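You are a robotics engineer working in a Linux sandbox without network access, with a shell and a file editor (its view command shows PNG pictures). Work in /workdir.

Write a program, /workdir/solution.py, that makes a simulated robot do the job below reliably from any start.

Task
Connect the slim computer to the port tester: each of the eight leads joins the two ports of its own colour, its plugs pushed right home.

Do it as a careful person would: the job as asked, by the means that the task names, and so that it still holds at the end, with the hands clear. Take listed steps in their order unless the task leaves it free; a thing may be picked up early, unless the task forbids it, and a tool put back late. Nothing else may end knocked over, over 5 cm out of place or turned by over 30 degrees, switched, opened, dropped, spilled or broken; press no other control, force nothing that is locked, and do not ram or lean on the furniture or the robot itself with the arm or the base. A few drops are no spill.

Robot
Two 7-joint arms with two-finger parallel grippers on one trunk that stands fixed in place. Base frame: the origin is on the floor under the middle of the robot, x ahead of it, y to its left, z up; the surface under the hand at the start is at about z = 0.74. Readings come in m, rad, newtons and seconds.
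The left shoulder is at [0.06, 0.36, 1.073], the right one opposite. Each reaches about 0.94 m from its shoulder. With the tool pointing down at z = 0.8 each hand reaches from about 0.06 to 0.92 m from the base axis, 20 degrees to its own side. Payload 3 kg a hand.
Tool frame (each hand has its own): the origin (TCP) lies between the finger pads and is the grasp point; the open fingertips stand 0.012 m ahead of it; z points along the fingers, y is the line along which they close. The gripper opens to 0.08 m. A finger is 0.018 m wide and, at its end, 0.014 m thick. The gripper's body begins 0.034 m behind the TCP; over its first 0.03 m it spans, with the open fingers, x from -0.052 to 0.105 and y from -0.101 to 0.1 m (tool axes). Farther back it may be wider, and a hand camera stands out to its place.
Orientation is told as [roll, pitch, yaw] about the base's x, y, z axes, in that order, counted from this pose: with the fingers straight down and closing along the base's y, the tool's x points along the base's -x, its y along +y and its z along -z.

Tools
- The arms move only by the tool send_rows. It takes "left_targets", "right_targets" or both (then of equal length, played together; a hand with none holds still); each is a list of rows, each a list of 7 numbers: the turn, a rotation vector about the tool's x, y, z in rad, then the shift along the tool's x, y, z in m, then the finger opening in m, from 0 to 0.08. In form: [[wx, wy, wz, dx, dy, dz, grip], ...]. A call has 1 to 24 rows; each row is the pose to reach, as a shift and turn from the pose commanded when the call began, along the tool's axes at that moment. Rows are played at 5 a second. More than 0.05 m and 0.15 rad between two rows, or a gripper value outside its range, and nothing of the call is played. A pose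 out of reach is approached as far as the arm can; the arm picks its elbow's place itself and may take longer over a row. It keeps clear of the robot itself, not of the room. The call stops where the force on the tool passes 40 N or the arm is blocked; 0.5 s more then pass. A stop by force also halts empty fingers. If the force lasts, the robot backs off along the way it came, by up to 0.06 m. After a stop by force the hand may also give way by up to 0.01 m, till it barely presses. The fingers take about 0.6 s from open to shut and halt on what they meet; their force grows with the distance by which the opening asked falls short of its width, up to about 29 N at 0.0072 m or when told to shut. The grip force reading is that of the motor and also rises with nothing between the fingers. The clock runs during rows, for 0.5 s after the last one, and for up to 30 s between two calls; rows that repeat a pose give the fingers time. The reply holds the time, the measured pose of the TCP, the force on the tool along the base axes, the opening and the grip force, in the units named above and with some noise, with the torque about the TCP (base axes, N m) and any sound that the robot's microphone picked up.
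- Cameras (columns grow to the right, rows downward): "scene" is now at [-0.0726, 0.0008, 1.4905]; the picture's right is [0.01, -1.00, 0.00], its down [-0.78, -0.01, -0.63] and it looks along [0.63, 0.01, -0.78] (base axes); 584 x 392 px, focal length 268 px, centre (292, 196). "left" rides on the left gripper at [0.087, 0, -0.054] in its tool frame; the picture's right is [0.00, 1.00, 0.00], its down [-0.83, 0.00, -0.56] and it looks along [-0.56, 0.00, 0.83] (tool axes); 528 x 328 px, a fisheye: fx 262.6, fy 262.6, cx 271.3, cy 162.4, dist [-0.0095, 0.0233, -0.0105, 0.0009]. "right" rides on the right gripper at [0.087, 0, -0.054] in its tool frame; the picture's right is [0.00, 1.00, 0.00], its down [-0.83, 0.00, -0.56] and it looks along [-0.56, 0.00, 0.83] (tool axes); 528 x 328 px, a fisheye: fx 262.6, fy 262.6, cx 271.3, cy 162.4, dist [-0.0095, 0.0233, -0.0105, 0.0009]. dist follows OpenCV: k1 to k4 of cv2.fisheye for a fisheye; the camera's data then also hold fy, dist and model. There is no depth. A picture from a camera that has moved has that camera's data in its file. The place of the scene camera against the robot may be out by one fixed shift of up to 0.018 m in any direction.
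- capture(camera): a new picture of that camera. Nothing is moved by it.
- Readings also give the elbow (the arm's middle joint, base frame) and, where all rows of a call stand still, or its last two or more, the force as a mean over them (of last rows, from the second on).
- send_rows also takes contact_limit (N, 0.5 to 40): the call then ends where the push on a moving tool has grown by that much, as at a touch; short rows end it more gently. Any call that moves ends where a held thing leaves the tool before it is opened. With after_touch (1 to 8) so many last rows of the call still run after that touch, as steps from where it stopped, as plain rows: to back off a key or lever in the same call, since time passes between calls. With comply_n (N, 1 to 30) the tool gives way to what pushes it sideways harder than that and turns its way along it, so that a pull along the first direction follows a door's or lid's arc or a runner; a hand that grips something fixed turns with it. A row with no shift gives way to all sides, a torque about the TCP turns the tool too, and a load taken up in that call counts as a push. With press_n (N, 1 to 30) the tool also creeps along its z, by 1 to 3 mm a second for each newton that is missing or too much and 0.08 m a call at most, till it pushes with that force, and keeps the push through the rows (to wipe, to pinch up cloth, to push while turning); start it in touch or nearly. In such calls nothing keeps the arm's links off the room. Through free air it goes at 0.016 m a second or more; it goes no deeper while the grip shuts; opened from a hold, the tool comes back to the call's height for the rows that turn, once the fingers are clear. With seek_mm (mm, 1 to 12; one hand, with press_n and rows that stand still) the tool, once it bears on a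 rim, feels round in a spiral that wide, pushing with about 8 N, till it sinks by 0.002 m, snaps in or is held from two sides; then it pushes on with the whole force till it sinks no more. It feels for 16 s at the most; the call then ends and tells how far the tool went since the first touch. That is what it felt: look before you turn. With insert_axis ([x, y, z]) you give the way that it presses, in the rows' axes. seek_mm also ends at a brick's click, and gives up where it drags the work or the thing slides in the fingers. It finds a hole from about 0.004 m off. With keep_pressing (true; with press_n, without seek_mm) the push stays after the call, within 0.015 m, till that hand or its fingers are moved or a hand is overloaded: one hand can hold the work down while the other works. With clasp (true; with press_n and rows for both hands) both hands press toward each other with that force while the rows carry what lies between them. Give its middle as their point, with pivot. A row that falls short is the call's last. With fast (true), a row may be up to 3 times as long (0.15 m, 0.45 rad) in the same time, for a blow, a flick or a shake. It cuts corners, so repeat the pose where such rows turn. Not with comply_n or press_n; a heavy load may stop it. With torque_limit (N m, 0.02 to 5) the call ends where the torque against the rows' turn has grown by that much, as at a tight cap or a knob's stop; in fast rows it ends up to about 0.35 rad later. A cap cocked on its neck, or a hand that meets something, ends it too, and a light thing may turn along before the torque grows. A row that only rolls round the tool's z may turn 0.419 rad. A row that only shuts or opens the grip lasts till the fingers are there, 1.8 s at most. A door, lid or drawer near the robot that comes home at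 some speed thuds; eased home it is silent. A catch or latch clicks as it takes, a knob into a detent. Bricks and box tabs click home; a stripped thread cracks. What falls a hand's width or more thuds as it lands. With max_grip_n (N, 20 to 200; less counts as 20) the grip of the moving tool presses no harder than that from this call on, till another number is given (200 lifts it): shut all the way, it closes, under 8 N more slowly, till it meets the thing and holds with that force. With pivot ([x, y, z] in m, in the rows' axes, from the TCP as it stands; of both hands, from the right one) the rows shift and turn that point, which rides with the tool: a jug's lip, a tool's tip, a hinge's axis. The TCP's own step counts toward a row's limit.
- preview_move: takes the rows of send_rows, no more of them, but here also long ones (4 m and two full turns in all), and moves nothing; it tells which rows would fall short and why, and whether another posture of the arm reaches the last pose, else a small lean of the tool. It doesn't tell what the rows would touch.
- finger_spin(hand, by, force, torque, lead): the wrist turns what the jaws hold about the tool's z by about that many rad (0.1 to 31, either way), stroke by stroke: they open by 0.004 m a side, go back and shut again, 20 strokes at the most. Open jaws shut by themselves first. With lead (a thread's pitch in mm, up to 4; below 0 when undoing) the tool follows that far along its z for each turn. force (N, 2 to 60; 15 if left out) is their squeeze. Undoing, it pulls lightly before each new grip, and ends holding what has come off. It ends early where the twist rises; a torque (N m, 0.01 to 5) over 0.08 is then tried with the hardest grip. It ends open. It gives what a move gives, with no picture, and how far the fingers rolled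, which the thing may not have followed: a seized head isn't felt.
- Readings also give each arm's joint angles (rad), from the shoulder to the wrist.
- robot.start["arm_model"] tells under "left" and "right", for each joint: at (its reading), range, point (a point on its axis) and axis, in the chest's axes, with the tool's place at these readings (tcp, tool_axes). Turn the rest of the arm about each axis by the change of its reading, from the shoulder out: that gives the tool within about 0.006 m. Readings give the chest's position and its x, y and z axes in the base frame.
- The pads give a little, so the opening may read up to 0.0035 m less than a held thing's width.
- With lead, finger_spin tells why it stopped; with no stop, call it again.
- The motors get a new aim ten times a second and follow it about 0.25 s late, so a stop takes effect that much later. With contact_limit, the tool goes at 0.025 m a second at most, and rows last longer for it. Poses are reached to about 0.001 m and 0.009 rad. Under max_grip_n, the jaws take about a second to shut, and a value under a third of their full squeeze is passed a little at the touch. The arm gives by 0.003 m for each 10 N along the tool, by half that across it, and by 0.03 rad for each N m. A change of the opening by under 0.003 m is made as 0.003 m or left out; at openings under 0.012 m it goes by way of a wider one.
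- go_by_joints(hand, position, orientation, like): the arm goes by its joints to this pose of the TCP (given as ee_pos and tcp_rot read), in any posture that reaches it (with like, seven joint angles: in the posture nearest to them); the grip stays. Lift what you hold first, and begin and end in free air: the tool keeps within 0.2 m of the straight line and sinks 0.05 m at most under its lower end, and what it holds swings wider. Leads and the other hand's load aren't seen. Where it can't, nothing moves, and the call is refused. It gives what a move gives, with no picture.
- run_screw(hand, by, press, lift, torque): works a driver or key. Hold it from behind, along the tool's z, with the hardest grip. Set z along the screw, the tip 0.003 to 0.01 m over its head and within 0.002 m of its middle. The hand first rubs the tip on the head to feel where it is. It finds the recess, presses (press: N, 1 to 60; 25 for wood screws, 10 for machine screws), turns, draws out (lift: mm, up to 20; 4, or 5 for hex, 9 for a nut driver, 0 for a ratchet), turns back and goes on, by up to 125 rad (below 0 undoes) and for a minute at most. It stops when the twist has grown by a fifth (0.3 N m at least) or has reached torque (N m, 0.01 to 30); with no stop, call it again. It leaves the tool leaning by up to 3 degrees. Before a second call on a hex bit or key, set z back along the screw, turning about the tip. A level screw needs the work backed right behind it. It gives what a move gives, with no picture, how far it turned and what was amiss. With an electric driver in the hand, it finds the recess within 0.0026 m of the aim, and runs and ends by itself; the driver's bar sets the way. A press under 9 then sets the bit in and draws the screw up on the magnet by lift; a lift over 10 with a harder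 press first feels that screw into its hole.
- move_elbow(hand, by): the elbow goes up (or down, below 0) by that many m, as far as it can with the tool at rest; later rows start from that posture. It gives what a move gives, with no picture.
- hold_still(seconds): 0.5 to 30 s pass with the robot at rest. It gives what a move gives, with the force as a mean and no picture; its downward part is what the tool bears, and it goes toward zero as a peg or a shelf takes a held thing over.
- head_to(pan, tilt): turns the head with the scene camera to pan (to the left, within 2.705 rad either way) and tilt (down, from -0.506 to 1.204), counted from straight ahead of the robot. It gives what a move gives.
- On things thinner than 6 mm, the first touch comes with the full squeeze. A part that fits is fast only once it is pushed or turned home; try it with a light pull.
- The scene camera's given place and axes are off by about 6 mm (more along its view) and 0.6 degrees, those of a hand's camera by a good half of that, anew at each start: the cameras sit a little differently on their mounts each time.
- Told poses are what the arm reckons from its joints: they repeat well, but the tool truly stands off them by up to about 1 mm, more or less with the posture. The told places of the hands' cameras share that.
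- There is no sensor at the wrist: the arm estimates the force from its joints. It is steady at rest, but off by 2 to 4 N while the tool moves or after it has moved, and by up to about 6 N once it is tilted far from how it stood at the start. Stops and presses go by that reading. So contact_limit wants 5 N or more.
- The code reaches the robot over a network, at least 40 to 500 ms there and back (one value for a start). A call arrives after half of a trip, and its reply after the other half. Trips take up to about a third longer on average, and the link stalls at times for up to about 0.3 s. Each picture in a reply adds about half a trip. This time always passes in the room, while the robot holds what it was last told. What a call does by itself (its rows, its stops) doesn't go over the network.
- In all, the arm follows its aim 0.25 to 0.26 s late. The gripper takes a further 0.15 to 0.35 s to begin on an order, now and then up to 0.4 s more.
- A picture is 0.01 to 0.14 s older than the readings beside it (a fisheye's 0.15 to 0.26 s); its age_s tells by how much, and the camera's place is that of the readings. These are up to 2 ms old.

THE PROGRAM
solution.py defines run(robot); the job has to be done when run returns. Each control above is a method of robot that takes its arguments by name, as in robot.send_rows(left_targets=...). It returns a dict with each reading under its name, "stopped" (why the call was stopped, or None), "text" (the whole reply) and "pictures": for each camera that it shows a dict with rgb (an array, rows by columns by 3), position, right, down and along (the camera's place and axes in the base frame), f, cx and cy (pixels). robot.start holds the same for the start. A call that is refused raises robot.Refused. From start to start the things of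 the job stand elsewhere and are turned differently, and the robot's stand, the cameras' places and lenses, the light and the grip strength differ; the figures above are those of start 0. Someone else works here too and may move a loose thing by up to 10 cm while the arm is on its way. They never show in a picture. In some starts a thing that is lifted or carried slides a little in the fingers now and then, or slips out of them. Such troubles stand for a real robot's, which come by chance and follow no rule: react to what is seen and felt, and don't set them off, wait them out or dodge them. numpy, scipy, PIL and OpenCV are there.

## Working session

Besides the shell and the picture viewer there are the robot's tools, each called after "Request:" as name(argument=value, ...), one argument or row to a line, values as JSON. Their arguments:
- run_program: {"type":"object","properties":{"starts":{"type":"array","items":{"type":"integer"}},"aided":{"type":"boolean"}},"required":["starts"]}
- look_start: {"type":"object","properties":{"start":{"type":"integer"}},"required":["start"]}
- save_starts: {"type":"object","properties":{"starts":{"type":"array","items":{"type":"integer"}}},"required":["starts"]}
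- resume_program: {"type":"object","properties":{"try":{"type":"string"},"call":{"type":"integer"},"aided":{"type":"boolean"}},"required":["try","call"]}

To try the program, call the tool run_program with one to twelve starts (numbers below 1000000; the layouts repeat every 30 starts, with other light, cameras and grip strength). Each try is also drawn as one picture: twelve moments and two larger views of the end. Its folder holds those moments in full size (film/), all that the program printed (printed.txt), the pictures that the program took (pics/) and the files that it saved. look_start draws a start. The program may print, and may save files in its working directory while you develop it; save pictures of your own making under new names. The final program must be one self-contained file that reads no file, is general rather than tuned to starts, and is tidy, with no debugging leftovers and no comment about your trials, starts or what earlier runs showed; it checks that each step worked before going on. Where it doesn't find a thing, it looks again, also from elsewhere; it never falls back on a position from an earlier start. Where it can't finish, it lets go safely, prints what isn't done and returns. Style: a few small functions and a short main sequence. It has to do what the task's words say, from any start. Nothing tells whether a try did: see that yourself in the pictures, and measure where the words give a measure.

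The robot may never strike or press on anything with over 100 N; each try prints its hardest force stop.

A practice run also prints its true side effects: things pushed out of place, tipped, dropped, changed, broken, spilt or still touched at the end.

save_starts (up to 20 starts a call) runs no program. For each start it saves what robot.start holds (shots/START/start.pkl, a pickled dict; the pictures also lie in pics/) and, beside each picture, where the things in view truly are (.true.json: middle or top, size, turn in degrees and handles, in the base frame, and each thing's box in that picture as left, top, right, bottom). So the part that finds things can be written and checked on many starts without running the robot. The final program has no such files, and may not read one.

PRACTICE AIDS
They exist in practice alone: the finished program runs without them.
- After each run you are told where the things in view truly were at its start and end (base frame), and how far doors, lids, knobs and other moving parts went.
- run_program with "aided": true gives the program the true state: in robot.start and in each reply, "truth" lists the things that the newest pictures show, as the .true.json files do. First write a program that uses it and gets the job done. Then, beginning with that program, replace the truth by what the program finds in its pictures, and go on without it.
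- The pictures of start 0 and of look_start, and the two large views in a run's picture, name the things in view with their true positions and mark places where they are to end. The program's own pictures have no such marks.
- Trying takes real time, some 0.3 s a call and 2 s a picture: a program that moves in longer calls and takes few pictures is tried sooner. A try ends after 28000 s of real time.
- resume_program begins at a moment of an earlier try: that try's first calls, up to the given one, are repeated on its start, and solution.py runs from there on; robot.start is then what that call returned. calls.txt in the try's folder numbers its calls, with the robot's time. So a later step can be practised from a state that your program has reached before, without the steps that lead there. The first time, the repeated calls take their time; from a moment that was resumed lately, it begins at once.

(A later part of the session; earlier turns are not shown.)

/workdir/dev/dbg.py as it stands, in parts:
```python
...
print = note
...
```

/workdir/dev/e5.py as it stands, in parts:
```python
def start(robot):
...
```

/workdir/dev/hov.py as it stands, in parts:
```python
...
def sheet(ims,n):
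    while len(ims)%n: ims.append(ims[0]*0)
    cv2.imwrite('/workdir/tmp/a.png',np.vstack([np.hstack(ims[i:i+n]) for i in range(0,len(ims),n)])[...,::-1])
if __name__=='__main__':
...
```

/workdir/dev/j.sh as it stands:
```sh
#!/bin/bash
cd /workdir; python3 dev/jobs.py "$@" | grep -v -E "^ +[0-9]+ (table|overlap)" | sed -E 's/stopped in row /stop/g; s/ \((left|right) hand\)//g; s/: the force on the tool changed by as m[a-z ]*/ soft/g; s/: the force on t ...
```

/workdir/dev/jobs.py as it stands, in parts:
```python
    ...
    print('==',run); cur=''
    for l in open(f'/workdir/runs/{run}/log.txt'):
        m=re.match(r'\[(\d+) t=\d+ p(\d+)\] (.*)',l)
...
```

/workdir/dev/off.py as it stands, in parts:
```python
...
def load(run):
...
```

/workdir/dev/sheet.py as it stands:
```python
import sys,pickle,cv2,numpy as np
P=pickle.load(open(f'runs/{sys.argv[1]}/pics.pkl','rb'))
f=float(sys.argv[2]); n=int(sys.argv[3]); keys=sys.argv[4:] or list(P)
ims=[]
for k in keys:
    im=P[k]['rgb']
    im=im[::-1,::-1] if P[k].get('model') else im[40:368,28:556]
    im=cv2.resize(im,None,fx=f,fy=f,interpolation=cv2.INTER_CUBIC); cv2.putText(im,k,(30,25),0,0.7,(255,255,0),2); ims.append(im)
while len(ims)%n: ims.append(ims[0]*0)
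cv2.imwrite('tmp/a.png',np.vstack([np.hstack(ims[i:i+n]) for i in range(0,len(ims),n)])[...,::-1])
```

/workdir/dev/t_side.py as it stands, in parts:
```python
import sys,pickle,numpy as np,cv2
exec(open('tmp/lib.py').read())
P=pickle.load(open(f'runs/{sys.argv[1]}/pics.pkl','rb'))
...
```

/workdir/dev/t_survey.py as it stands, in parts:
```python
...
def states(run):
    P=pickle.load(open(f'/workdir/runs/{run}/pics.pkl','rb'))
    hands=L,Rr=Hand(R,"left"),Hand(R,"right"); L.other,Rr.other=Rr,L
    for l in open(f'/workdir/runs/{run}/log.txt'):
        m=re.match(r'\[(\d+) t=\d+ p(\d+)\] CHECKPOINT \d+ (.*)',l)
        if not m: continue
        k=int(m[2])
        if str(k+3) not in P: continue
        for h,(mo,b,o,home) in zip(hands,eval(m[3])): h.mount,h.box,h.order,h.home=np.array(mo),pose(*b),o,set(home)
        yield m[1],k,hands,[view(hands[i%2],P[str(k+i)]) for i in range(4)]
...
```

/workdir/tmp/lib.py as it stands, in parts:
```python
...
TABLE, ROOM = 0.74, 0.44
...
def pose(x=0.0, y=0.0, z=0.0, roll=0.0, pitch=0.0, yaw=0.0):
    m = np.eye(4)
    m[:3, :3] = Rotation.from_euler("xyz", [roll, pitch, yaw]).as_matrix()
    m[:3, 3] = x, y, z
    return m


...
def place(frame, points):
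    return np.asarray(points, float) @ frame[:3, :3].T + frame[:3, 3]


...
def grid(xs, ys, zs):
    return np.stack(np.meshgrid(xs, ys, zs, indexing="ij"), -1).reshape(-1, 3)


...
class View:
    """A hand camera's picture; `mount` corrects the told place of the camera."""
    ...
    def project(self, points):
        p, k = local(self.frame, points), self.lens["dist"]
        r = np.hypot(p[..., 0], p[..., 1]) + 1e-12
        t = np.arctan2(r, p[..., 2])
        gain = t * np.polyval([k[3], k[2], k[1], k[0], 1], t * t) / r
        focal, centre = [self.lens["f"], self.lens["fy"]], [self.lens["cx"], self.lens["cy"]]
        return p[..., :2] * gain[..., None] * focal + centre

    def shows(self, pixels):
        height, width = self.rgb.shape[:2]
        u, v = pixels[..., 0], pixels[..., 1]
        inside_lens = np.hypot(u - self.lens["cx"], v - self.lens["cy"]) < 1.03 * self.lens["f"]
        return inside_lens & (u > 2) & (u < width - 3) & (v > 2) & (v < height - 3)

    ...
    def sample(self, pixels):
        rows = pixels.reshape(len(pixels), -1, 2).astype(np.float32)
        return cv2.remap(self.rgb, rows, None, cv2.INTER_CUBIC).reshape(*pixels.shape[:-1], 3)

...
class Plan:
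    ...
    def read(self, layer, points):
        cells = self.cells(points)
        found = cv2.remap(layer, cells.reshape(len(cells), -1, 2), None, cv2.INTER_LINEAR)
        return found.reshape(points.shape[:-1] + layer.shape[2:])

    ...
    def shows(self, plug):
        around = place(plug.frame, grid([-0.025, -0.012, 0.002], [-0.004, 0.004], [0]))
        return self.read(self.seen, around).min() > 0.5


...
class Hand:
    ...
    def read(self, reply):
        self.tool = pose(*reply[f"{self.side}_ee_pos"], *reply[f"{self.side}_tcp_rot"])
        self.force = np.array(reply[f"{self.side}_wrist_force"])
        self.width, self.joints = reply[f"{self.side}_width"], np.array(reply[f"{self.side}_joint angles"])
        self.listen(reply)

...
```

```bash
cd /workdir && W=220 dev/j.sh 042_start14 042_start17 | grep -v -E "^[0-9]+ p[0-9]+ [LR][a-z]+ insert [0-9.]+: fit[0-9.]+ insert\([^)]*\) (r[0-9.]+ )*w[0-9.]+( e[-0-9./]+ (~ )?OK[-0-9.]+)*$"; for s in 12 13 14 15 17 18 19; do grep "seat " runs/042_start$s/log.txt | tail -16 | awk '{printf "%s ", $NF}'; echo; done
```

```text
== 042_start14
   20 left 4.8 blaredbluwhiyelgrepinora [0.6019 0.2157 0.781 0.0013 0.0024 0.1534] 0.14 [1. 1. 1. 0.9 1. 1. 1. 1.]
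   39 right 4.7 blublayelredpinwhioragre [0.6004 -0.0864 0.7814 -0.0007 0.0048 -0.0849] 0.17 [1. 1. 1. 1. 1. 0.5 1. 1.]
56 p26 Rgre rake 3.8: fit0.82 rake len0.092
157 p46 Lblu insert 0.06: fit0.9 insert(0.1 b23 p0.17) w15.2 e2.9/-0.012 x-9.7 x-9.8 x-7.3 x-7.0 ~ OK0.6 e-1.2/-0.003 OK0.0
507 p98 Rgre insert 3.0: fit0.8 up[0.6, 2.3] insert(3.0 b21) <stop7 soft> dn5.9
533 p106 Rora insert 3.0: fit0.82 insert(3.0 b21) <stop5 soft> dn6.8
560 p114 Rgre insert 3.83: fit0.81 insert(3.83 b17) <stop6 soft> dn7.0
587 p122 Rgre move 4.32: fit0.8 move(4.32 b28) <stop7 soft> dn6.5
611 p130 Rora insert 3.89: fit0.83 insert(3.89 b14) <stop7 soft> dn6.7
638 p138 Rgre insert 4.6: fit0.82 insert(4.6 b21) <stop6 soft> dn6.6
665 p146 Rgre rake 4.6: fit0.82 rake len0.027
688 p154 Rora move 4.2: fit0.87 move(4.2 b21) <stop7 soft> dn6.6
711 p162 Rgre move 5.0: fit0.81 up[0.5, 2.4] move(5.0 b21) <stop7 soft> dn6.0
735 p170 Rgre insert 5.52: fit0.79 up[0.0, 2.4] insert(5.52 b28) <stop7 soft> dn5.8
762 p178 Rora insert 4.66: fit0.81 insert(4.69 b14) <stop7 soft> dn6.4
789 p186 Rgre move 5.8: fit0.81 move(5.8 b21) <stop6 soft> dn6.7
813 p194 Rgre insert 6.29: fit0.82 insert(6.29 b14) <stop6 soft> dn6.6
840 p202 Rora move 5.06: fit0.83 move(5.12 b28) <stop6 soft> dn6.7
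864 p210 Rora tug 3.66: <stop12 soft> tug 0.0031
884 p216 Rora insert 2.4: fit0.82 up[0.1, 5.7] insert(2.4 b20) w8.6
954 p226 Rgre rake 2.4: fit0.82 rake len0.032
977 p234 Rgre move 3.75: fit0.82 move(3.75 b6) w8.6 put
1000 p240 Rgre tug 3.66: <stop12 soft> tug 0.0027
1020 p246 Lgre rake 0.8: fit0.83 rake len0.107
1042 p254 Rgre tug 3.46: tug 0.0027 <thud>
1069 p264 Rgre tug 4.58: tug 0.0027
1096 p274 Rgre insert 4.58: fit0.81 up[-0.2, 5.7] insert(4.0 b20) w9.0
1106 p276 Lgre insert 2.22: fit0.61 NOWAY put <stop1 HARD>
1132 p286 Lgre tug 2.98: tug 0.0027
1154 p292 Rgre move 4.4: fit0.81 move(4.4 b21) w8.6 put
1186 p300 Lgre insert 0.8: fit0.82 insert(0.8 b21) w8.6 e-0.4/0.014 ~ OK1.4 e-0.7/0.009 OK0.6 [seat right blue 1.0]
== 042_start17
   20 left 5.3 blaredbluwhiyelgrepinora [0.7645 0.1258 0.7812 0.0032 0.0031 0.0101] 0.17 [1. 1. 1. 0.8 1. 1. 1. 1.]
   39 right 4.0 blublayelredpinwhioragre [0.7482 -0.1722 0.7818 0.0002 0.0042 -0.0412] 0.21 [1. 1. 0.9 1. 1. 0.5 1. 1.]
50 p22 Rora rake 1.8: fit0.83 rake len0.032
72 p30 Lblu move 3.0: fit0.89 move(3.0 b23) dn1.1 w15.0 put
97 p37 Rgre rake 3.8: fit0.81 rake len0.087
183 p55 Lblu insert 1.0: fit0.83 insert(1.31 b23) dn3.3
276 p73 Lblu insert 1.89: fit0.87 insert(1.89 b16) dn2.2 w15.0
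401 p93 Rgre insert 3.0: fit0.84 insert(3.0 b21) <stop6 soft> dn6.8
491 p111 Lyel insert 1.21: fit0.88 move(1.35 b6) w14.3 put
588 p127 Rora insert 3.0: fit0.81 insert(3.0 b21) <stop7 soft> dn6.7
614 p135 Rgre insert 3.89: fit0.85 insert(3.83 b17) <stop7 soft> dn6.9
641 p143 Rora insert 3.86: fit0.81 insert(3.89 b14) <stop7 soft> dn6.5
668 p151 Rgre move 4.32: fit0.85 move(4.32 b28) <stop7 soft> dn6.9
692 p159 Rora move 4.32: fit0.81 move(4.32 b28) <stop7 soft> dn6.4
716 p167 Rgre move 5.15: fit0.85 move(5.15 b6) <stop6 soft> dn6.8
740 p175 Rgre insert 5.31: fit0.85 insert(5.31 b37) <stop6 soft> dn6.7
767 p183 Rgre insert 6.4: fit0.84 move(5.98 b1) <stop6 soft> dn6.7
794 p191 Rora move 5.15: fit0.81 move(5.15 b6) <stop7 soft> dn6.5
818 p199 Rora insert 5.31: fit0.81 insert(5.31 b37) dn3.5
845 p207 Rgre tug 6.66: tug 0.0048
866 p213 Lgre rake 10.3: fit0.82 rake dn1.4 len0.099
889 p221 Lgre move 1.55: fit0.82 move(1.55 b6 p0.34) w8.8 put
912 p227 Rora tug 2.9: tug 0.0027
934 p233 Rora move 2.95: fit0.83 up[0.7, 6.6] move(2.92 b27) w8.5 put
968 p241 Lora insert 1.0: fit0.8 insert(1.0 b21) dn2.1 w8.8 e0.7/0.011 OK-0.0 e3.6/0.007 regrip 0.0088 regrip2 0.0088 w8.8 e-2.1/-0.03 ~ OK3.6
1067 p254 Lgre insert 0.0: fit0.82 insert(0.0 b21) w8.5 BOXr81[-0.1, -0.5, 0.4, -0.6] e1.1/0.007 OK-0.5 e-0.6/-0.012 OK0.6 <left far> [seat right red 1.0]
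-0.4 0.0 0.2 -0.2 0.4 0.2 2.0 2.6 0.6 0.0 0.8 0.6 0.4 -0.4 0.6 0.8 
-0.4 0.0 -0.2 -0.2 -0.2 0.4 0.2 0.6 0.4 0.0 0.2 0.6 0.6 -0.4 0.2 0.8 
-0.4 0.4 -0.2 -0.2 -0.2 0.0 -0.4 0.0 1.0 -0.2 0.4 0.6 0.0 -1.0 -0.2 0.4 
-0.4 0.8 -0.4 0.4 0.0 0.0 0.0 -0.2 -0.6 0.4 -0.2 0.4 0.4 0.6 -0.8 0.6 
0.0 -0.2 0.2 -0.4 -0.2 0.0 -0.2 0.0 0.0 -0.2 -0.2 1.0 0.4 -0.8 0.2 0.6 
-0.2 0.4 0.0 -0.2 0.0 0.0 -0.2 0.0 0.2 -0.4 0.2 0.6 0.2 0.2 -0.2 0.4 
-0.4 0.0 0.2 -0.2 0.0 -0.2 -0.6 -0.2 0.2 0.0 0.0 0.2 0.0 -1.0 -0.2 0.2 
```

```bash
cd /workdir && ls runs/042_start16/s*.jpg | head -12 | xargs -n1 basename | tr '\n' ' '; python3 - <<'E'
import cv2,numpy as np,glob
ims=[]
for run,ks in (('042_start16',(0,3,9)),('042_start15',(0,2,5)),):
    fs=sorted(glob.glob(f'/workdir/runs/{run}/s[0-9]*.jpg'))
    for k in ks:
        im=cv2.imread(fs[k]); im=im[:,:im.shape[1]//2][20:440,60:-60].copy(); cv2.putText(im,run[-2:]+' '+fs[k][-8:-4],(5,20),0,.6,(0,255,255),2); ims.append(im)
cv2.imwrite('/workdir/tmp/a.png',np.hstack([np.vstack(ims[:3]),np.vstack(ims[3:])]))
E
```

```text
s022.jpg s026.jpg s030.jpg s034.jpg s038.jpg s042.jpg s046.jpg s053.jpg s059.jpg s065.jpg s071.jpg s077.jpg 
```

View /workdir/tmp/a.png

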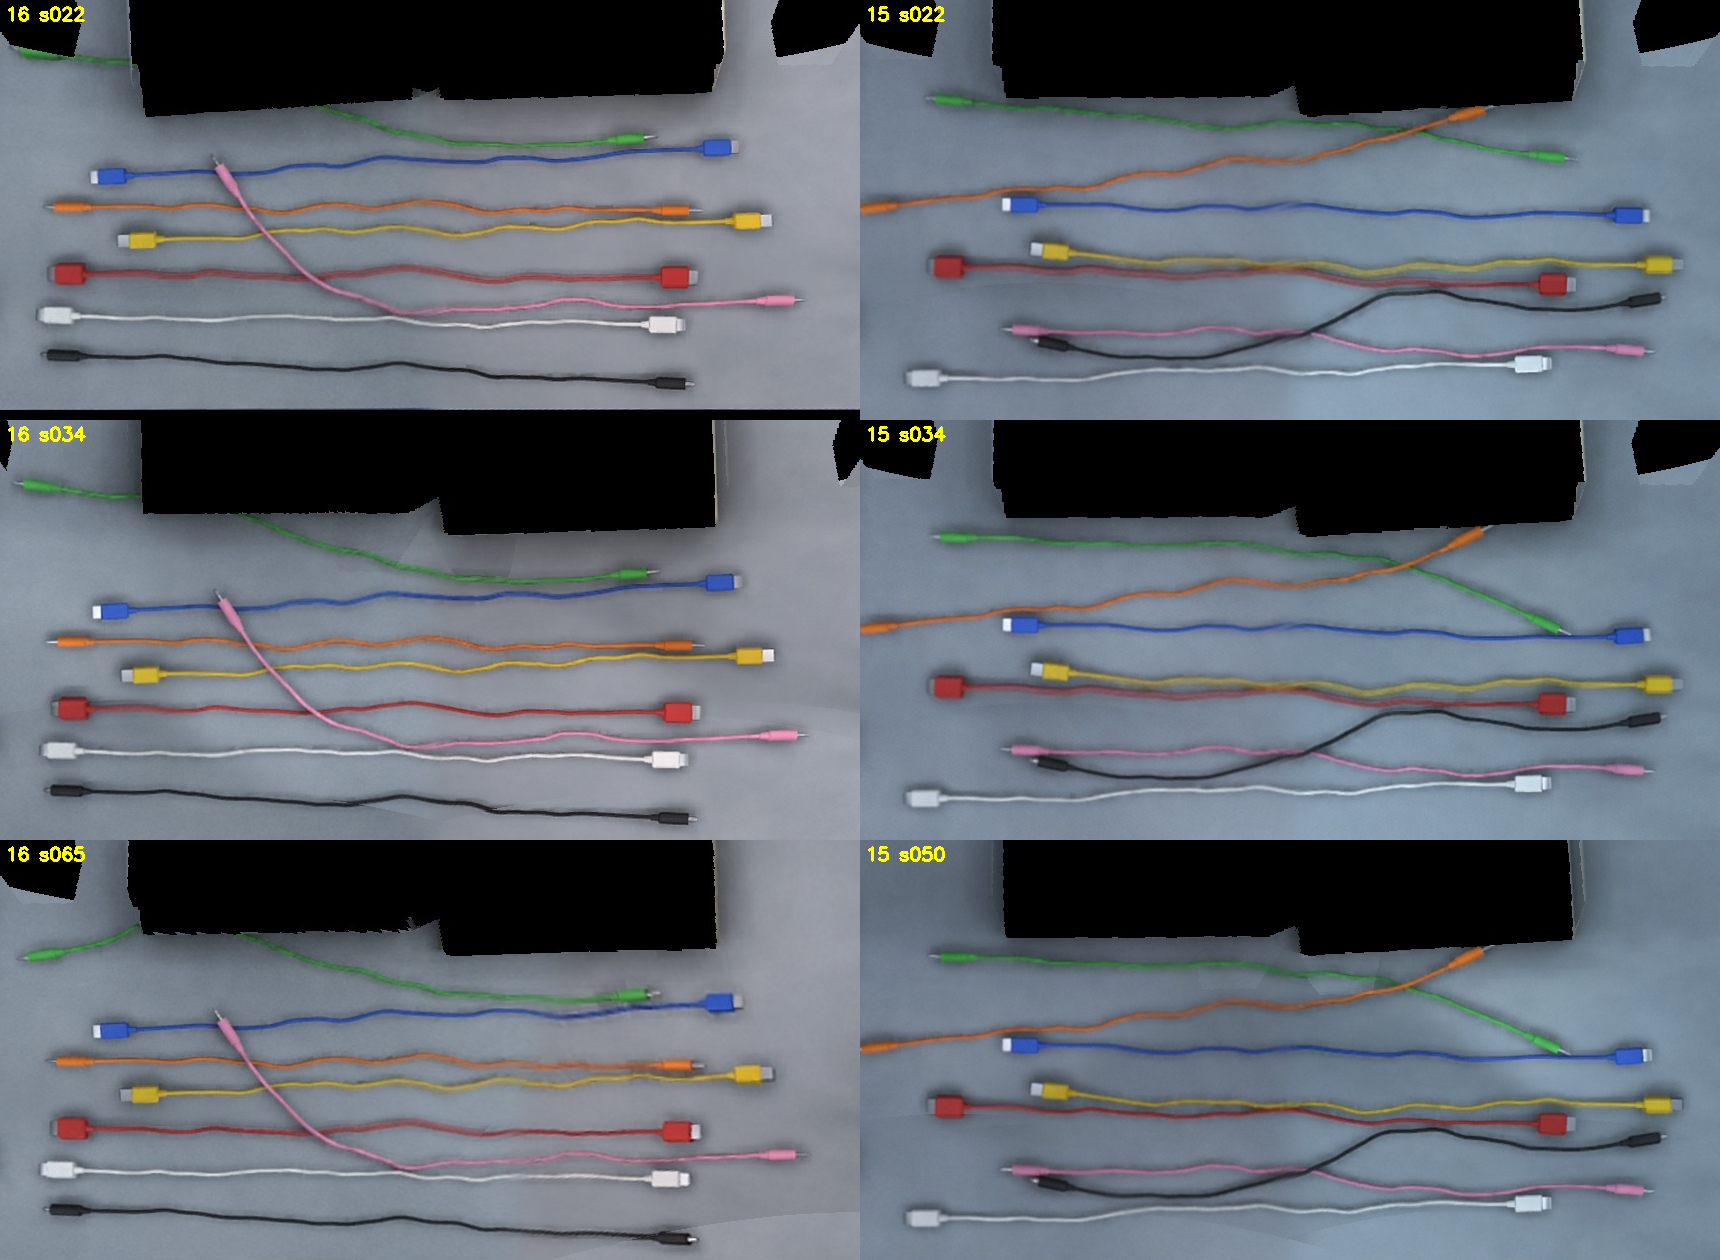

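```bash
cd /workdir && python3 - <<'E'
import pickle,glob,numpy as np
np.set_printoptions(precision=4,suppress=True)
s=pickle.load(open(sorted(glob.glob('shots/*/start.pkl'))[0],'rb'))
m=s['arm_model']['left']
for k,v in m.items(): print(k,np.array(v).round(4).tolist())
P=np.array(m['point']);A=np.array(m['axis']);t=np.array(m['tcp']);T=np.array(m['tool_axes'])
print(np.linalg.norm(np.diff(P,axis=0),axis=1)); print((P-t)@T.T)
E
grep -h "out of reach" runs/042_start16/log.txt runs/042_start12/log.txt | sed -E 's/.*\(row [0-9]+: //; s/[0-9]+\.[0-9]+/N/g' | cut -c1-90 | sort | uniq -c | sort -rn | head -8; python3 dev/sheet.py 042_start17 0.62 5 127 128 129 130 135 136 137 138 151 152 153 154 175 177 178
```

```text
at [0.16, -0.3503, 0.1557, 2.4969, 0.064, 0.9917, 0.2716]
range [[-2.8623, 2.8623], [-1.7279, 1.7279], [-2.8623, 2.8623], [0.1047, 3.0369], [-2.8623, 2.8623], [-0.576, 3.1241], [-3.6477, 2.0769]]
point [[0.06, 0.36, 0.0], [0.06, 0.36, 0.0], [-0.0471, 0.3773, 0.2968], [0.0265, 0.3525, 0.3248], [0.3781, 0.2491, 0.1837], [0.3781, 0.2491, 0.1837], [0.4629, 0.2254, 0.0767]]
axis [[0.0, 0.0, -1.0], [0.1594, 0.9872, 0.0], [0.3388, -0.0547, -0.9393], [0.3012, 0.9521, 0.0532], [-0.8065, 0.2246, 0.5469], [0.268, 0.9634, -0.0004], [-0.0002, 0.0005, 1.0]]
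    138 the arm is stretched; short by N m and N rad)
     18 joint 4 at its end (1 is at the shoulder); short by N m and N rad)Traceback (most recent call last):
  File "<stdin>", line 5, in <module>
numpy._core._exceptions._UFuncOutputCastingError: Cannot cast ufunc 'multiply' output from dtype('float64') to dtype('bool') with casting rule 'same_kind'
```

View /workdir/tmp/a.png

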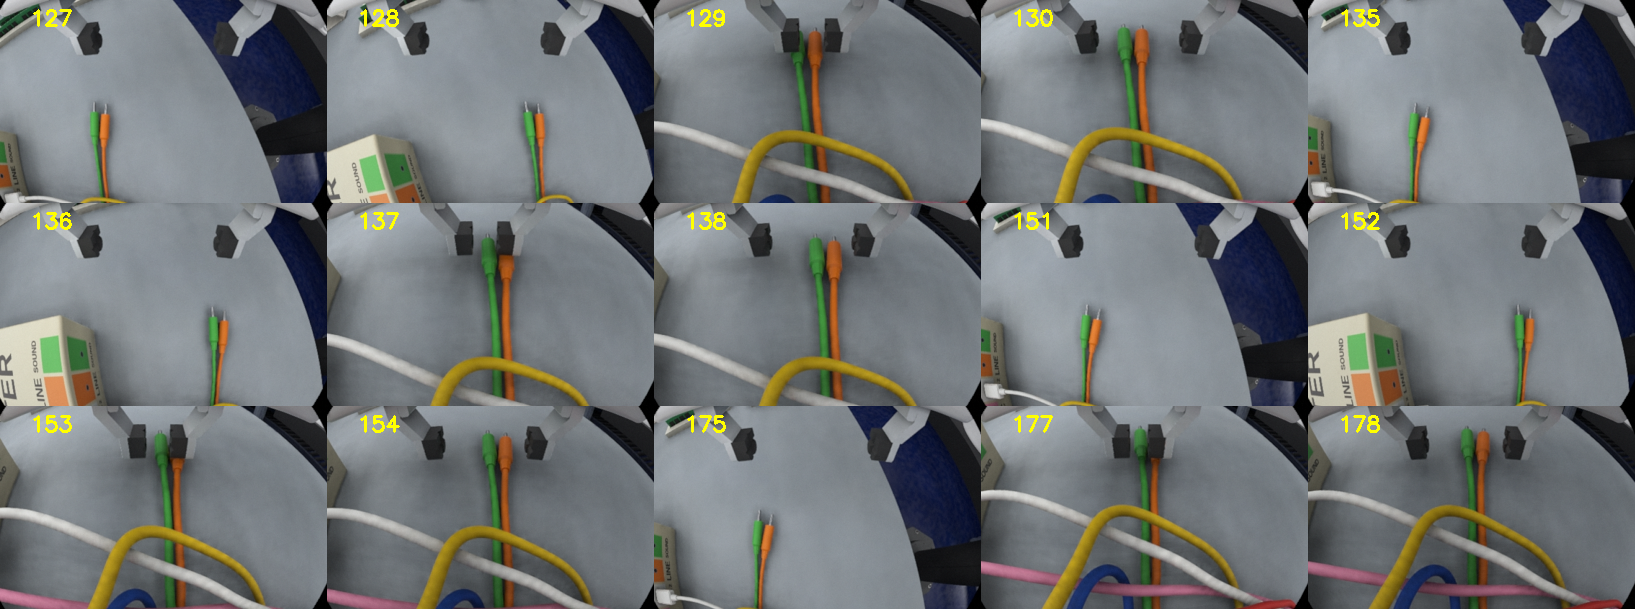

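```bash
cd /workdir && awk -F'[][ ]' '$2>=120 && $2<=160' runs/042_start16/log.txt | grep -v -E " end |push |overlap|CHECK" | cut -c1-230 | head -30; python3 dev/sheet.py 042_start16 0.62 5 51 52 53 54 57 58 59 60 65 66
```

```text
[123 t=253 p53] box left 168 [-0.  -0.5  0.3 -0.4  1.6  4. ] 0.85
[123 t=253 p53] box right 162 [-0.5 -1.   0.9 -1.1  0.3 -1. ] 0.93
[124 t=258 p53]    reply: left hand out of reach, approached as far as the arm can: row 1 (row 1: the arm is stretched; short by 0.03 m and 0.0 rad)
[125 t=262 p53] JOB right blue move 1.55
[126 t=266 p53]    joints [-0.834  0.072  0.525  2.365  0.627  0.613  0.716]
[128 t=269 p54]    joints [-0.798  0.332  0.562  1.974  0.311  0.7    1.03 ]
[129 t=269 p55] WAY None
[139 t=301 p59] box left 178 [-0.2 -0.2 -0.1  0.2  0.3 -0.9] 0.86
[139 t=301 p59] box right 154 [-0.2 -0.3  0.2 -1.8  0.3 -2.5] 0.94
[140 t=306 p59]    reply: left hand out of reach, approached as far as the arm can: row 1 (row 1: the arm is stretched; short by 0.03 m and 0.0 rad)
[141 t=310 p59] JOB right blue move 2.39
[142 t=314 p59]    joints [-0.922  0.073  0.613  2.367  0.62   0.609  0.723]
[144 t=316 p60]    joints [-0.831  0.335  0.597  1.977  0.295  0.695  1.042]
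[145 t=316 p61] WAY None
[155 t=348 p65] box left 183 [ 0.1  0.2  0.3 -0.2  0.9  0.3] 0.86
[155 t=348 p65] box right 166 [ 0.1  0.5 -0.2  0.4 -0.   1.6] 0.93
[156 t=356 p65] JOB right green rake 3.8
[157 t=359 p65]    joints [-0.873  0.04   0.74   2.407  0.625  0.55   0.819]
[159 t=362 p66]    joints [-0.764  0.326  0.684  2.014  0.223  0.639  1.171]
[160 t=362 p67] WAY None
```

View /workdir/tmp/a.png

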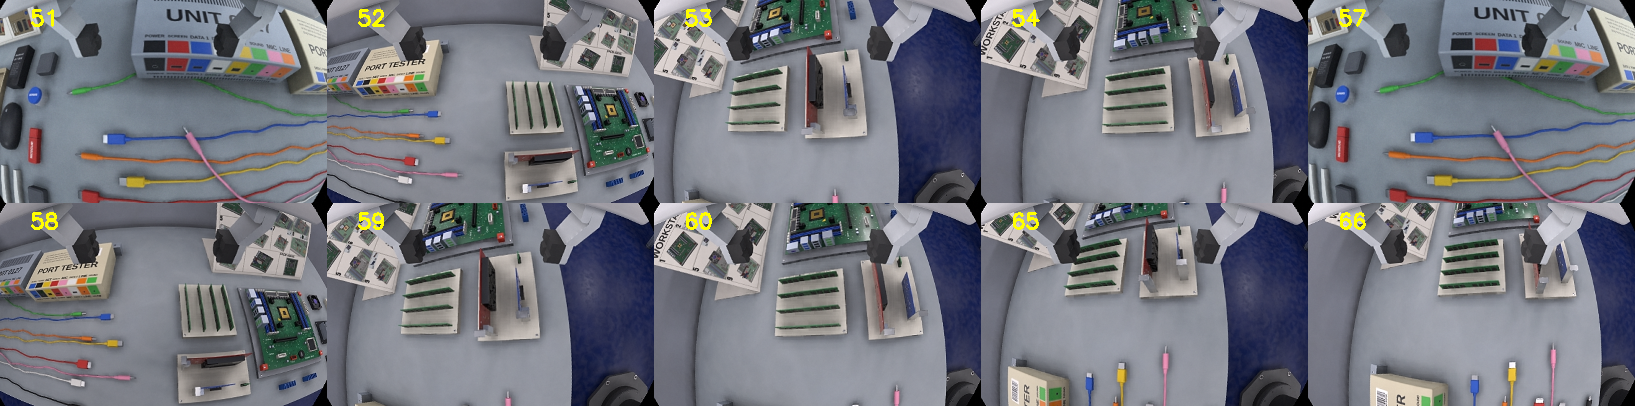

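```bash
cd /workdir && awk -F'[][ ]' '$2>=56 && $2<=100' runs/042_start16/log.txt | grep -E "reply|shoved" | cut -c1-330 | head -12; python3 - <<'E'
import pickle,numpy as np
P=pickle.load(open('/workdir/runs/042_start16/pics.pkl','rb'))
for k in range(18,56):
    p=P[str(k)]
    print(k,p['side'][0],np.round(p['tcp'],3),np.round(p['rot'],2),end=' | ' if k%2==0 else '\n')
E
```

```text
[58 t=112 p26] shoved [-7.5  0.7 -3.1] [-20.3   1.9   3.5]
[66 t=127 p30]    reply: left hand out of reach, approached as far as the arm can: row 4 (row 4: the arm is stretched; short by 0.022 m and 0.0 rad) | right hand out of reach, approached as far as the arm can: row 4 (row 4: the arm is stretched; short by 0.031 m and 0.0 rad)
[74 t=144 p34] shoved [-9.2 -1.6 -3.5] [-26.8  -1.3   3.1]
[79 t=153 p36]    reply: right hand out of reach, approached as far as the arm can: row 5 (row 5: the arm is stretched; short by 0.007 m and 0.0 rad)
[84 t=165 p38]    reply: left hand out of reach, approached as far as the arm can: row 2 (row 2: joint 4 at its end (1 is at the shoulder); short by 0.003 m and 0.052 rad)
[85 t=167 p38]    reply: left hand out of reach, approached as far as the arm can: row 2 (row 2: joint 4 at its end (1 is at the shoulder); short by 0.003 m and 0.017 rad)
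[85 t=167 p38] shoved [-28.9  49.5  97.7] [ 0.1  1.3 -0.5]
[86 t=168 p38]    reply: left hand out of reach, approached as far as the arm can: row 1 (row 1: joint 4 at its end (1 is at the shoulder); short by 0.013 m and 0.087 rad)
[87 t=170 p38]    reply: left hand out of reach, approached as far as the arm can: row 2 (row 2: joint 4 at its end (1 is at the shoulder); short by 0.02 m and 0.0 rad)
[93 t=179 p42]    reply: left hand out of reach, approached as far as the arm can: row 2 (row 2: the arm is stretched; short by 0.02 m and 0.0 rad)
[100 t=193 p46]    reply: left hand out of reach, approached as far as the arm can: row 7 (row 7: the arm is stretched; short by 0.021 m and 0.087 rad)
18 l [0.61  0.268 0.91 ] [-0.    0.35 -0.  ] | 19 r [ 0.611 -0.233  0.908] [-0.    0.35 -0.  ]
20 l [0.771 0.268 0.91 ] [-0.    0.35 -0.  ] | 21 r [ 0.771 -0.234  0.909] [-0.    0.35 -0.  ]
22 l [0.78  0.358 0.91 ] [-0.    0.35 -0.  ] | 23 r [ 0.781 -0.324  0.909] [-0.    0.35 -0.  ]
24 l [0.68  0.207 0.91 ] [-0.    0.35 -0.  ] | 25 r [ 0.681 -0.173  0.908] [-0.    0.35 -0.  ]
26 l [0.61  0.267 0.911] [-0.    0.35 -0.  ] | 27 r [ 0.612 -0.234  0.908] [-0.    0.35 -0.  ]
28 l [0.77  0.268 0.909] [-0.    0.35  0.  ] | 29 r [ 0.772 -0.233  0.909] [-0.    0.35 -0.  ]
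30 l [0.788 0.34  0.909] [-0.01  0.35  0.  ] | 31 r [ 0.785 -0.292  0.908] [-0.    0.35 -0.01]
32 l [0.695 0.21  0.91 ] [0.   0.35 0.  ] | 33 r [ 0.695 -0.17   0.91 ] [0.   0.35 0.  ]
34 l [0.625 0.27  0.91 ] [-0.    0.35 -0.  ] | 35 r [ 0.625 -0.23   0.91 ] [-0.    0.35 -0.  ]
36 l [0.784 0.272 0.909] [0.   0.35 0.  ] | 37 r [ 0.778 -0.23   0.909] [0.   0.35 0.  ]
38 l [0.791 0.263 0.904] [ 0.    0.26 -0.  ] | 39 r [ 0.498 -0.466  1.006] [-0.    0.04  0.  ]
40 l [0.784 0.27  0.91 ] [0.   0.35 0.  ] | 41 r [ 0.651 -0.467  1.055] [-0.    0.04  0.  ]
42 l [0.784 0.281 0.909] [0.   0.35 0.  ] | 43 r [ 0.653 -0.496  1.055] [0.   0.04 0.  ]
44 l [0.695 0.21  0.911] [0.   0.35 0.  ] | 45 r [ 0.558 -0.347  1.025] [0.   0.04 0.  ]
46 l [0.82  0.346 0.87 ] [-0.    0.32  0.82] | 47 l [0.795 0.463 0.84 ] [0.   0.3  1.44]
48 l [0.784 0.4   0.807] [-0.    0.17  1.43] | 49 l [0.625 0.27  0.908] [0.   0.36 0.  ]
50 r [ 0.492 -0.406  1.004] [ 0.    0.04 -0.  ] | 51 l [0.784 0.272 0.908] [0.   0.35 0.01]
52 r [ 0.645 -0.407  1.053] [ 0.    0.04 -0.  ] | 53 r [ 0.576 -0.492  0.958] [ 0.32  0.29 -1.48]
54 r [ 0.69  -0.493  0.994] [ 0.32  0.29 -1.48] | 55 l [0.625 0.27  0.907] [0.   0.36 0.  ]
```

```bash
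cd /workdir && grep -B3 "passed its limit" runs/042_start16/log.txt runs/042_start14/log.txt runs/042_start12/log.txt | cut -d/ -f2- | cut -c1-220 | grep -v joints | head -24; cat > dev/t_sides.py <<'E'
import sys,pickle,re,glob,numpy as np,cv2
exec(open('tmp/lib.py').read())
out=[]
xs,ys=np.arange(0.2,-0.36,-0.004),np.arange(0.72,-0.72,-0.004)
for run in sys.argv[1:]:
    P=pickle.load(open(f'runs/{run}/pics.pkl','rb')); L=open(f'runs/{run}/log.txt').read()
    b=[np.array(re.search(side+r' [\d.]+ \w{24} \[[^]]*\] \[([^]]*)\]',L)[1].split(),float) for side in('left','right')]
    e=np.array(re.search(r'table edge \[([^]]*)\]',L)[1].split(),float)
    mid=pose(*(b[0]+b[1])[:2]/2,TABLE,yaw=e[5]); pts=place(mid,grid(xs,ys,[0])).reshape(len(xs),-1,3)
    acc=0;ws=1e-20
    for k in range(18,22):
        v=View(P[str(k)],np.zeros(6)); px=v.project(pts); w=(v.shows(px)*np.exp(-np.linalg.norm(pts[...,:2]-v.frame[:2,3],axis=2)/0.02))[...,None]
        acc=acc+w*np.clip(v.sample(px),0,255); ws=ws+w
    im=np.uint8(acc/ws).copy()
    for y in(0.44,0.48,-0.44,-0.48): u=int((0.72-y)/0.004); im[::4,u]=(255,255,0) if abs(y)<.46 else (255,0,0)
    cv2.putText(im,f'{run[-3:]} {mid[0,3]:.2f} {mid[1,3]:.2f} {e[5]:.2f}',(100,14),0,.45,(0,255,255),1)
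    out.append(im)
n=5
while len(out)%n: out.append(out[0]*0)
cv2.imwrite('tmp/a.png',np.vstack([np.hstack(out[i:i+n]) for i in range(0,len(out),n)])[...,::-1])
E
python3 dev/t_sides.py 042_start1{2,3,4,5,6,7,8,9} 038_start1{50,51,55,56,60,61} 039_start127 034_start9{2,7,8,9} 033_start94 2>&1 | tail -3
```

```text
042_start16/log.txt-[1611 t=3674 p460] fit white 0.77 [ 0.7781 -0.3924  0.7476] [-0.0295 -0.0047 -0.9919] 0.1 [3.1 3. ]
042_start16/log.txt-[1611 t=3674 p460] WAY ('move', np.float64(2.8), np.float64(0.016), array([-0.023,  0.009,  0.   ]))
042_start16/log.txt:[1614 t=3680 p460]    reply: stopped in row 2 (right hand): the force on the tool passed its limit at 40 N (the readings are from after the stop); the commanded pose is now the measured one
--
042_start16/log.txt-[1907 t=4418 p553] fit white 0.77 [ 0.5523 -0.3368  0.7456] [-0.0449  0.0309 -1.0274] 0.0 [1.1 1.9]
042_start16/log.txt-[1907 t=4418 p553] WAY ('insert', np.float64(0.8), np.float64(0.016), array([-0.023,  0.009,  0.   ]))
042_start16/log.txt-[1911 t=4427 p553] down [-17.    6.3   0.4  -2.    2.   -2.6] [-1.9 -0.9  0.7] [-0.017  0.49   0.11   2.407 -0.202  0.255  1.306]
042_start16/log.txt:[1914 t=4430 p554]    reply: stopped in row 1 (right hand): the force on the tool passed its limit at 40 N (the readings are from after the stop); the commanded pose is now the measured one
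--
042_start14/log.txt-[1110 t=2234 p278] fit green 0.61 [0.4571 0.1926 0.7444] [ 0.0001 -0.0169  1.7904] 1.3 [-0.6 -1.1]
042_start14/log.txt-[1110 t=2234 p278] WAY None
042_start14/log.txt-[1112 t=2240 p278] put [ 0.3612 -0.3129  0.7536  0.     -0.2311 -1.5708] [ 0.6  0.2  0.3 -1.1 -2.9  3.7] 0.009
042_start14/log.txt:[1113 t=2241 p278]    reply: stopped in row 1 (right hand): the force on the tool passed its limit at 40 N (the readings are from after the stop); the commanded pose is now the measured one
--
042_start12/log.txt-[363 t=716 p82]    edge 0.5 0.003 0.02
042_start12/log.txt-[366 t=722 p82]    reply: right hand out of reach, approached as far as the arm can: row 1 (row 1: the arm is stretched; short by 0.004 m and 0.017 rad)
042_start12/log.txt-[370 t=741 p82] put [ 0.636  -0.1597  0.7513  0.     -0.0003 -1.5708] [ 0.5  1.3  1.  -2.   0.3  8.8] 0.015
042_start12/log.txt:[371 t=742 p82]    reply: stopped in row 1 (right hand): the force on the tool passed its limit at 40 N (the readings are from after the stop); the commanded pose is now the measured one
    e=np.array(re.search(r'table edge \[([^]]*)\]',L)[1].split(),float)
               ~~~~~~~~~~~~~~~~~~~~~~~~~~~~~~~~~~~~~~^^^
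TypeError: 'NoneType' object is not subscriptable
```

View /workdir/tmp/a.png

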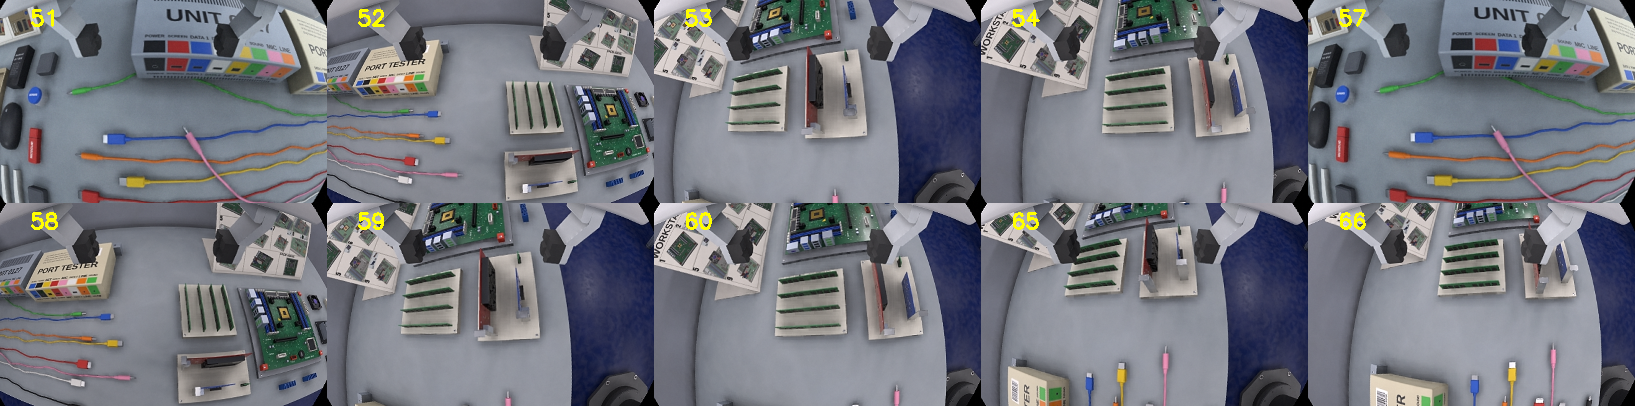

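```bash
cd /workdir && python3 dev/t_sides.py 042_start1{2,3,4,5,6,7,8,9} 038_start1{50,51,55,56,60,61} 039_start127 2>&1 | tail -3
```

```text
(no output)
```

View /workdir/tmp/a.png

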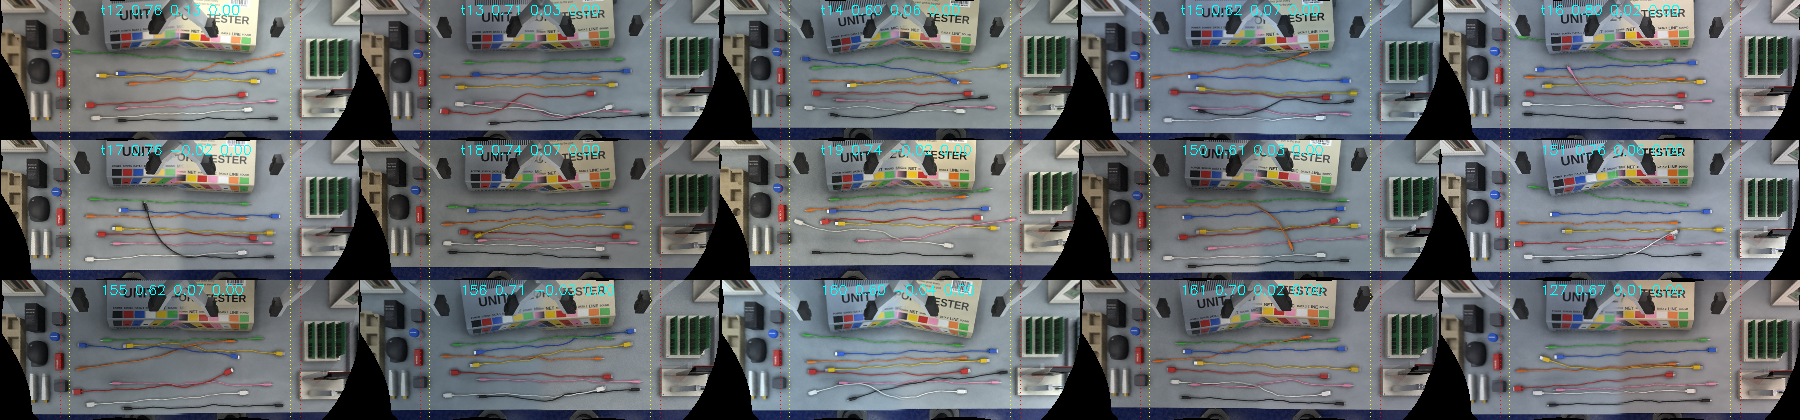

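```bash
cd /workdir && grep -E "seat |PRESS" runs/042_start12/log.txt | grep -E "left (green|pink|orange)|right (blue|black)" | awk '{printf "%s %s %s %s %s | ", $3,$4,$5,$6,$7}' | cut -c1-900; echo; grep -A9 "PRESS left orange" runs/042_start12/log.txt | head -24 | cut -c1-150; python3 dev/sheet.py 042_start12 1.0 3 145 146 147 162 163 148
```

```text
p150] seat left green 0.4 | p151] seat left pink 2.2 | p152] seat left orange 3.2 | p152] PRESS left pink 0.0022000000000000023 | p152] PRESS left orange 0.0032000000000000023 | p153] seat right blue 0.4 | p154] seat right black 0.0 | p170] seat left green 0.4 | p171] seat left pink 0.2 | p172] seat left orange 3.2 | p172] PRESS left orange 0.0032000000000000023 | p173] seat right blue 0.6 | p174] seat right black -0.2 | p190] seat left green 2.6 | p191] seat left pink 2.0 | p192] seat left orange 2.4 | p192] PRESS left green 0.0026000000000000016 | p192] PRESS left pink 0.0020000000000000018 | p193] seat right blue 0.6 | p194] seat right black 0.0 | p210] seat left green 0.2 | p211] seat left pink 2.0 | p212] seat left orange 2.6 | p213] seat right blue 0.6 | p214] seat right black 0.0 | 

[796 t=1476 p152] PRESS left orange 0.0032000000000000023
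[800 t=1483 p152]    relief 0.0055
[803 t=1487 p152]    relief 0.0061
[803 t=1487 p152] took left orange 0.0061 [ 0.0355 -0.0058 -0.0019  0.0002] [-5.4 -2.9 -0.2]
[803 t=1487 p152]    push -1.7 [-2.2 -0.1 -0. ] [-5.6 -2.5 -0.2] 0.0061 0
[804 t=1488 p152]    push 0.3 [-2.2 -0.1 -0. ] [-10.4  -2.    1.2] 0.0061 0
[805 t=1489 p152]    push 2.3 [-2.1 -0.1  0. ] [-15.   -2.    1.1] 0.0061 0
[806 t=1490 p152]    push 4.3 [-0.8 -0.6  0.2] [-18.6  -1.4   2.1] 0.0061 0
[809 t=1495 p152]    off [-2.9 -0.2 -2.6]
[811 t=1503 p152]    reply: right hand out of reach, approached as far as the arm can: row 16 (row 16: the arm is stretched; short by 0.024 m and 0.05
--
[851 t=1547 p172] PRESS left orange 0.0032000000000000023
[855 t=1554 p172]    relief 0.0053
[858 t=1558 p172]    relief 0.0061
[858 t=1558 p172] took left orange 0.0061 [ 0.0355 -0.0059  0.0023  0.0022] [-1.5 -0.9 -2.2]
[858 t=1558 p172]    push -1.7 [-2.   0.4 -0. ] [-1.6 -0.8 -2.2] 0.0061 0
[859 t=1559 p172]    push 0.3 [-2.   0.3 -0.1] [-7.1 -0.1 -1.1] 0.0061 0
[860 t=1560 p172]    push 2.3 [-1.9  0.1 -0.3] [-12.6   1.1  -0.7] 0.0061 0
[861 t=1561 p172]    push 4.3 [-1.  -0.6 -0. ] [-15.2   0.2  -0.4] 0.0061 0
[864 t=1566 p172]    off [-2.4 -2.2 -2. ]
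[866 t=1574 p172]    reply: right hand out of reach, approached as far as the arm can: row 16 (row 16: the arm is stretched; short by 0.024 m and 0.05
```

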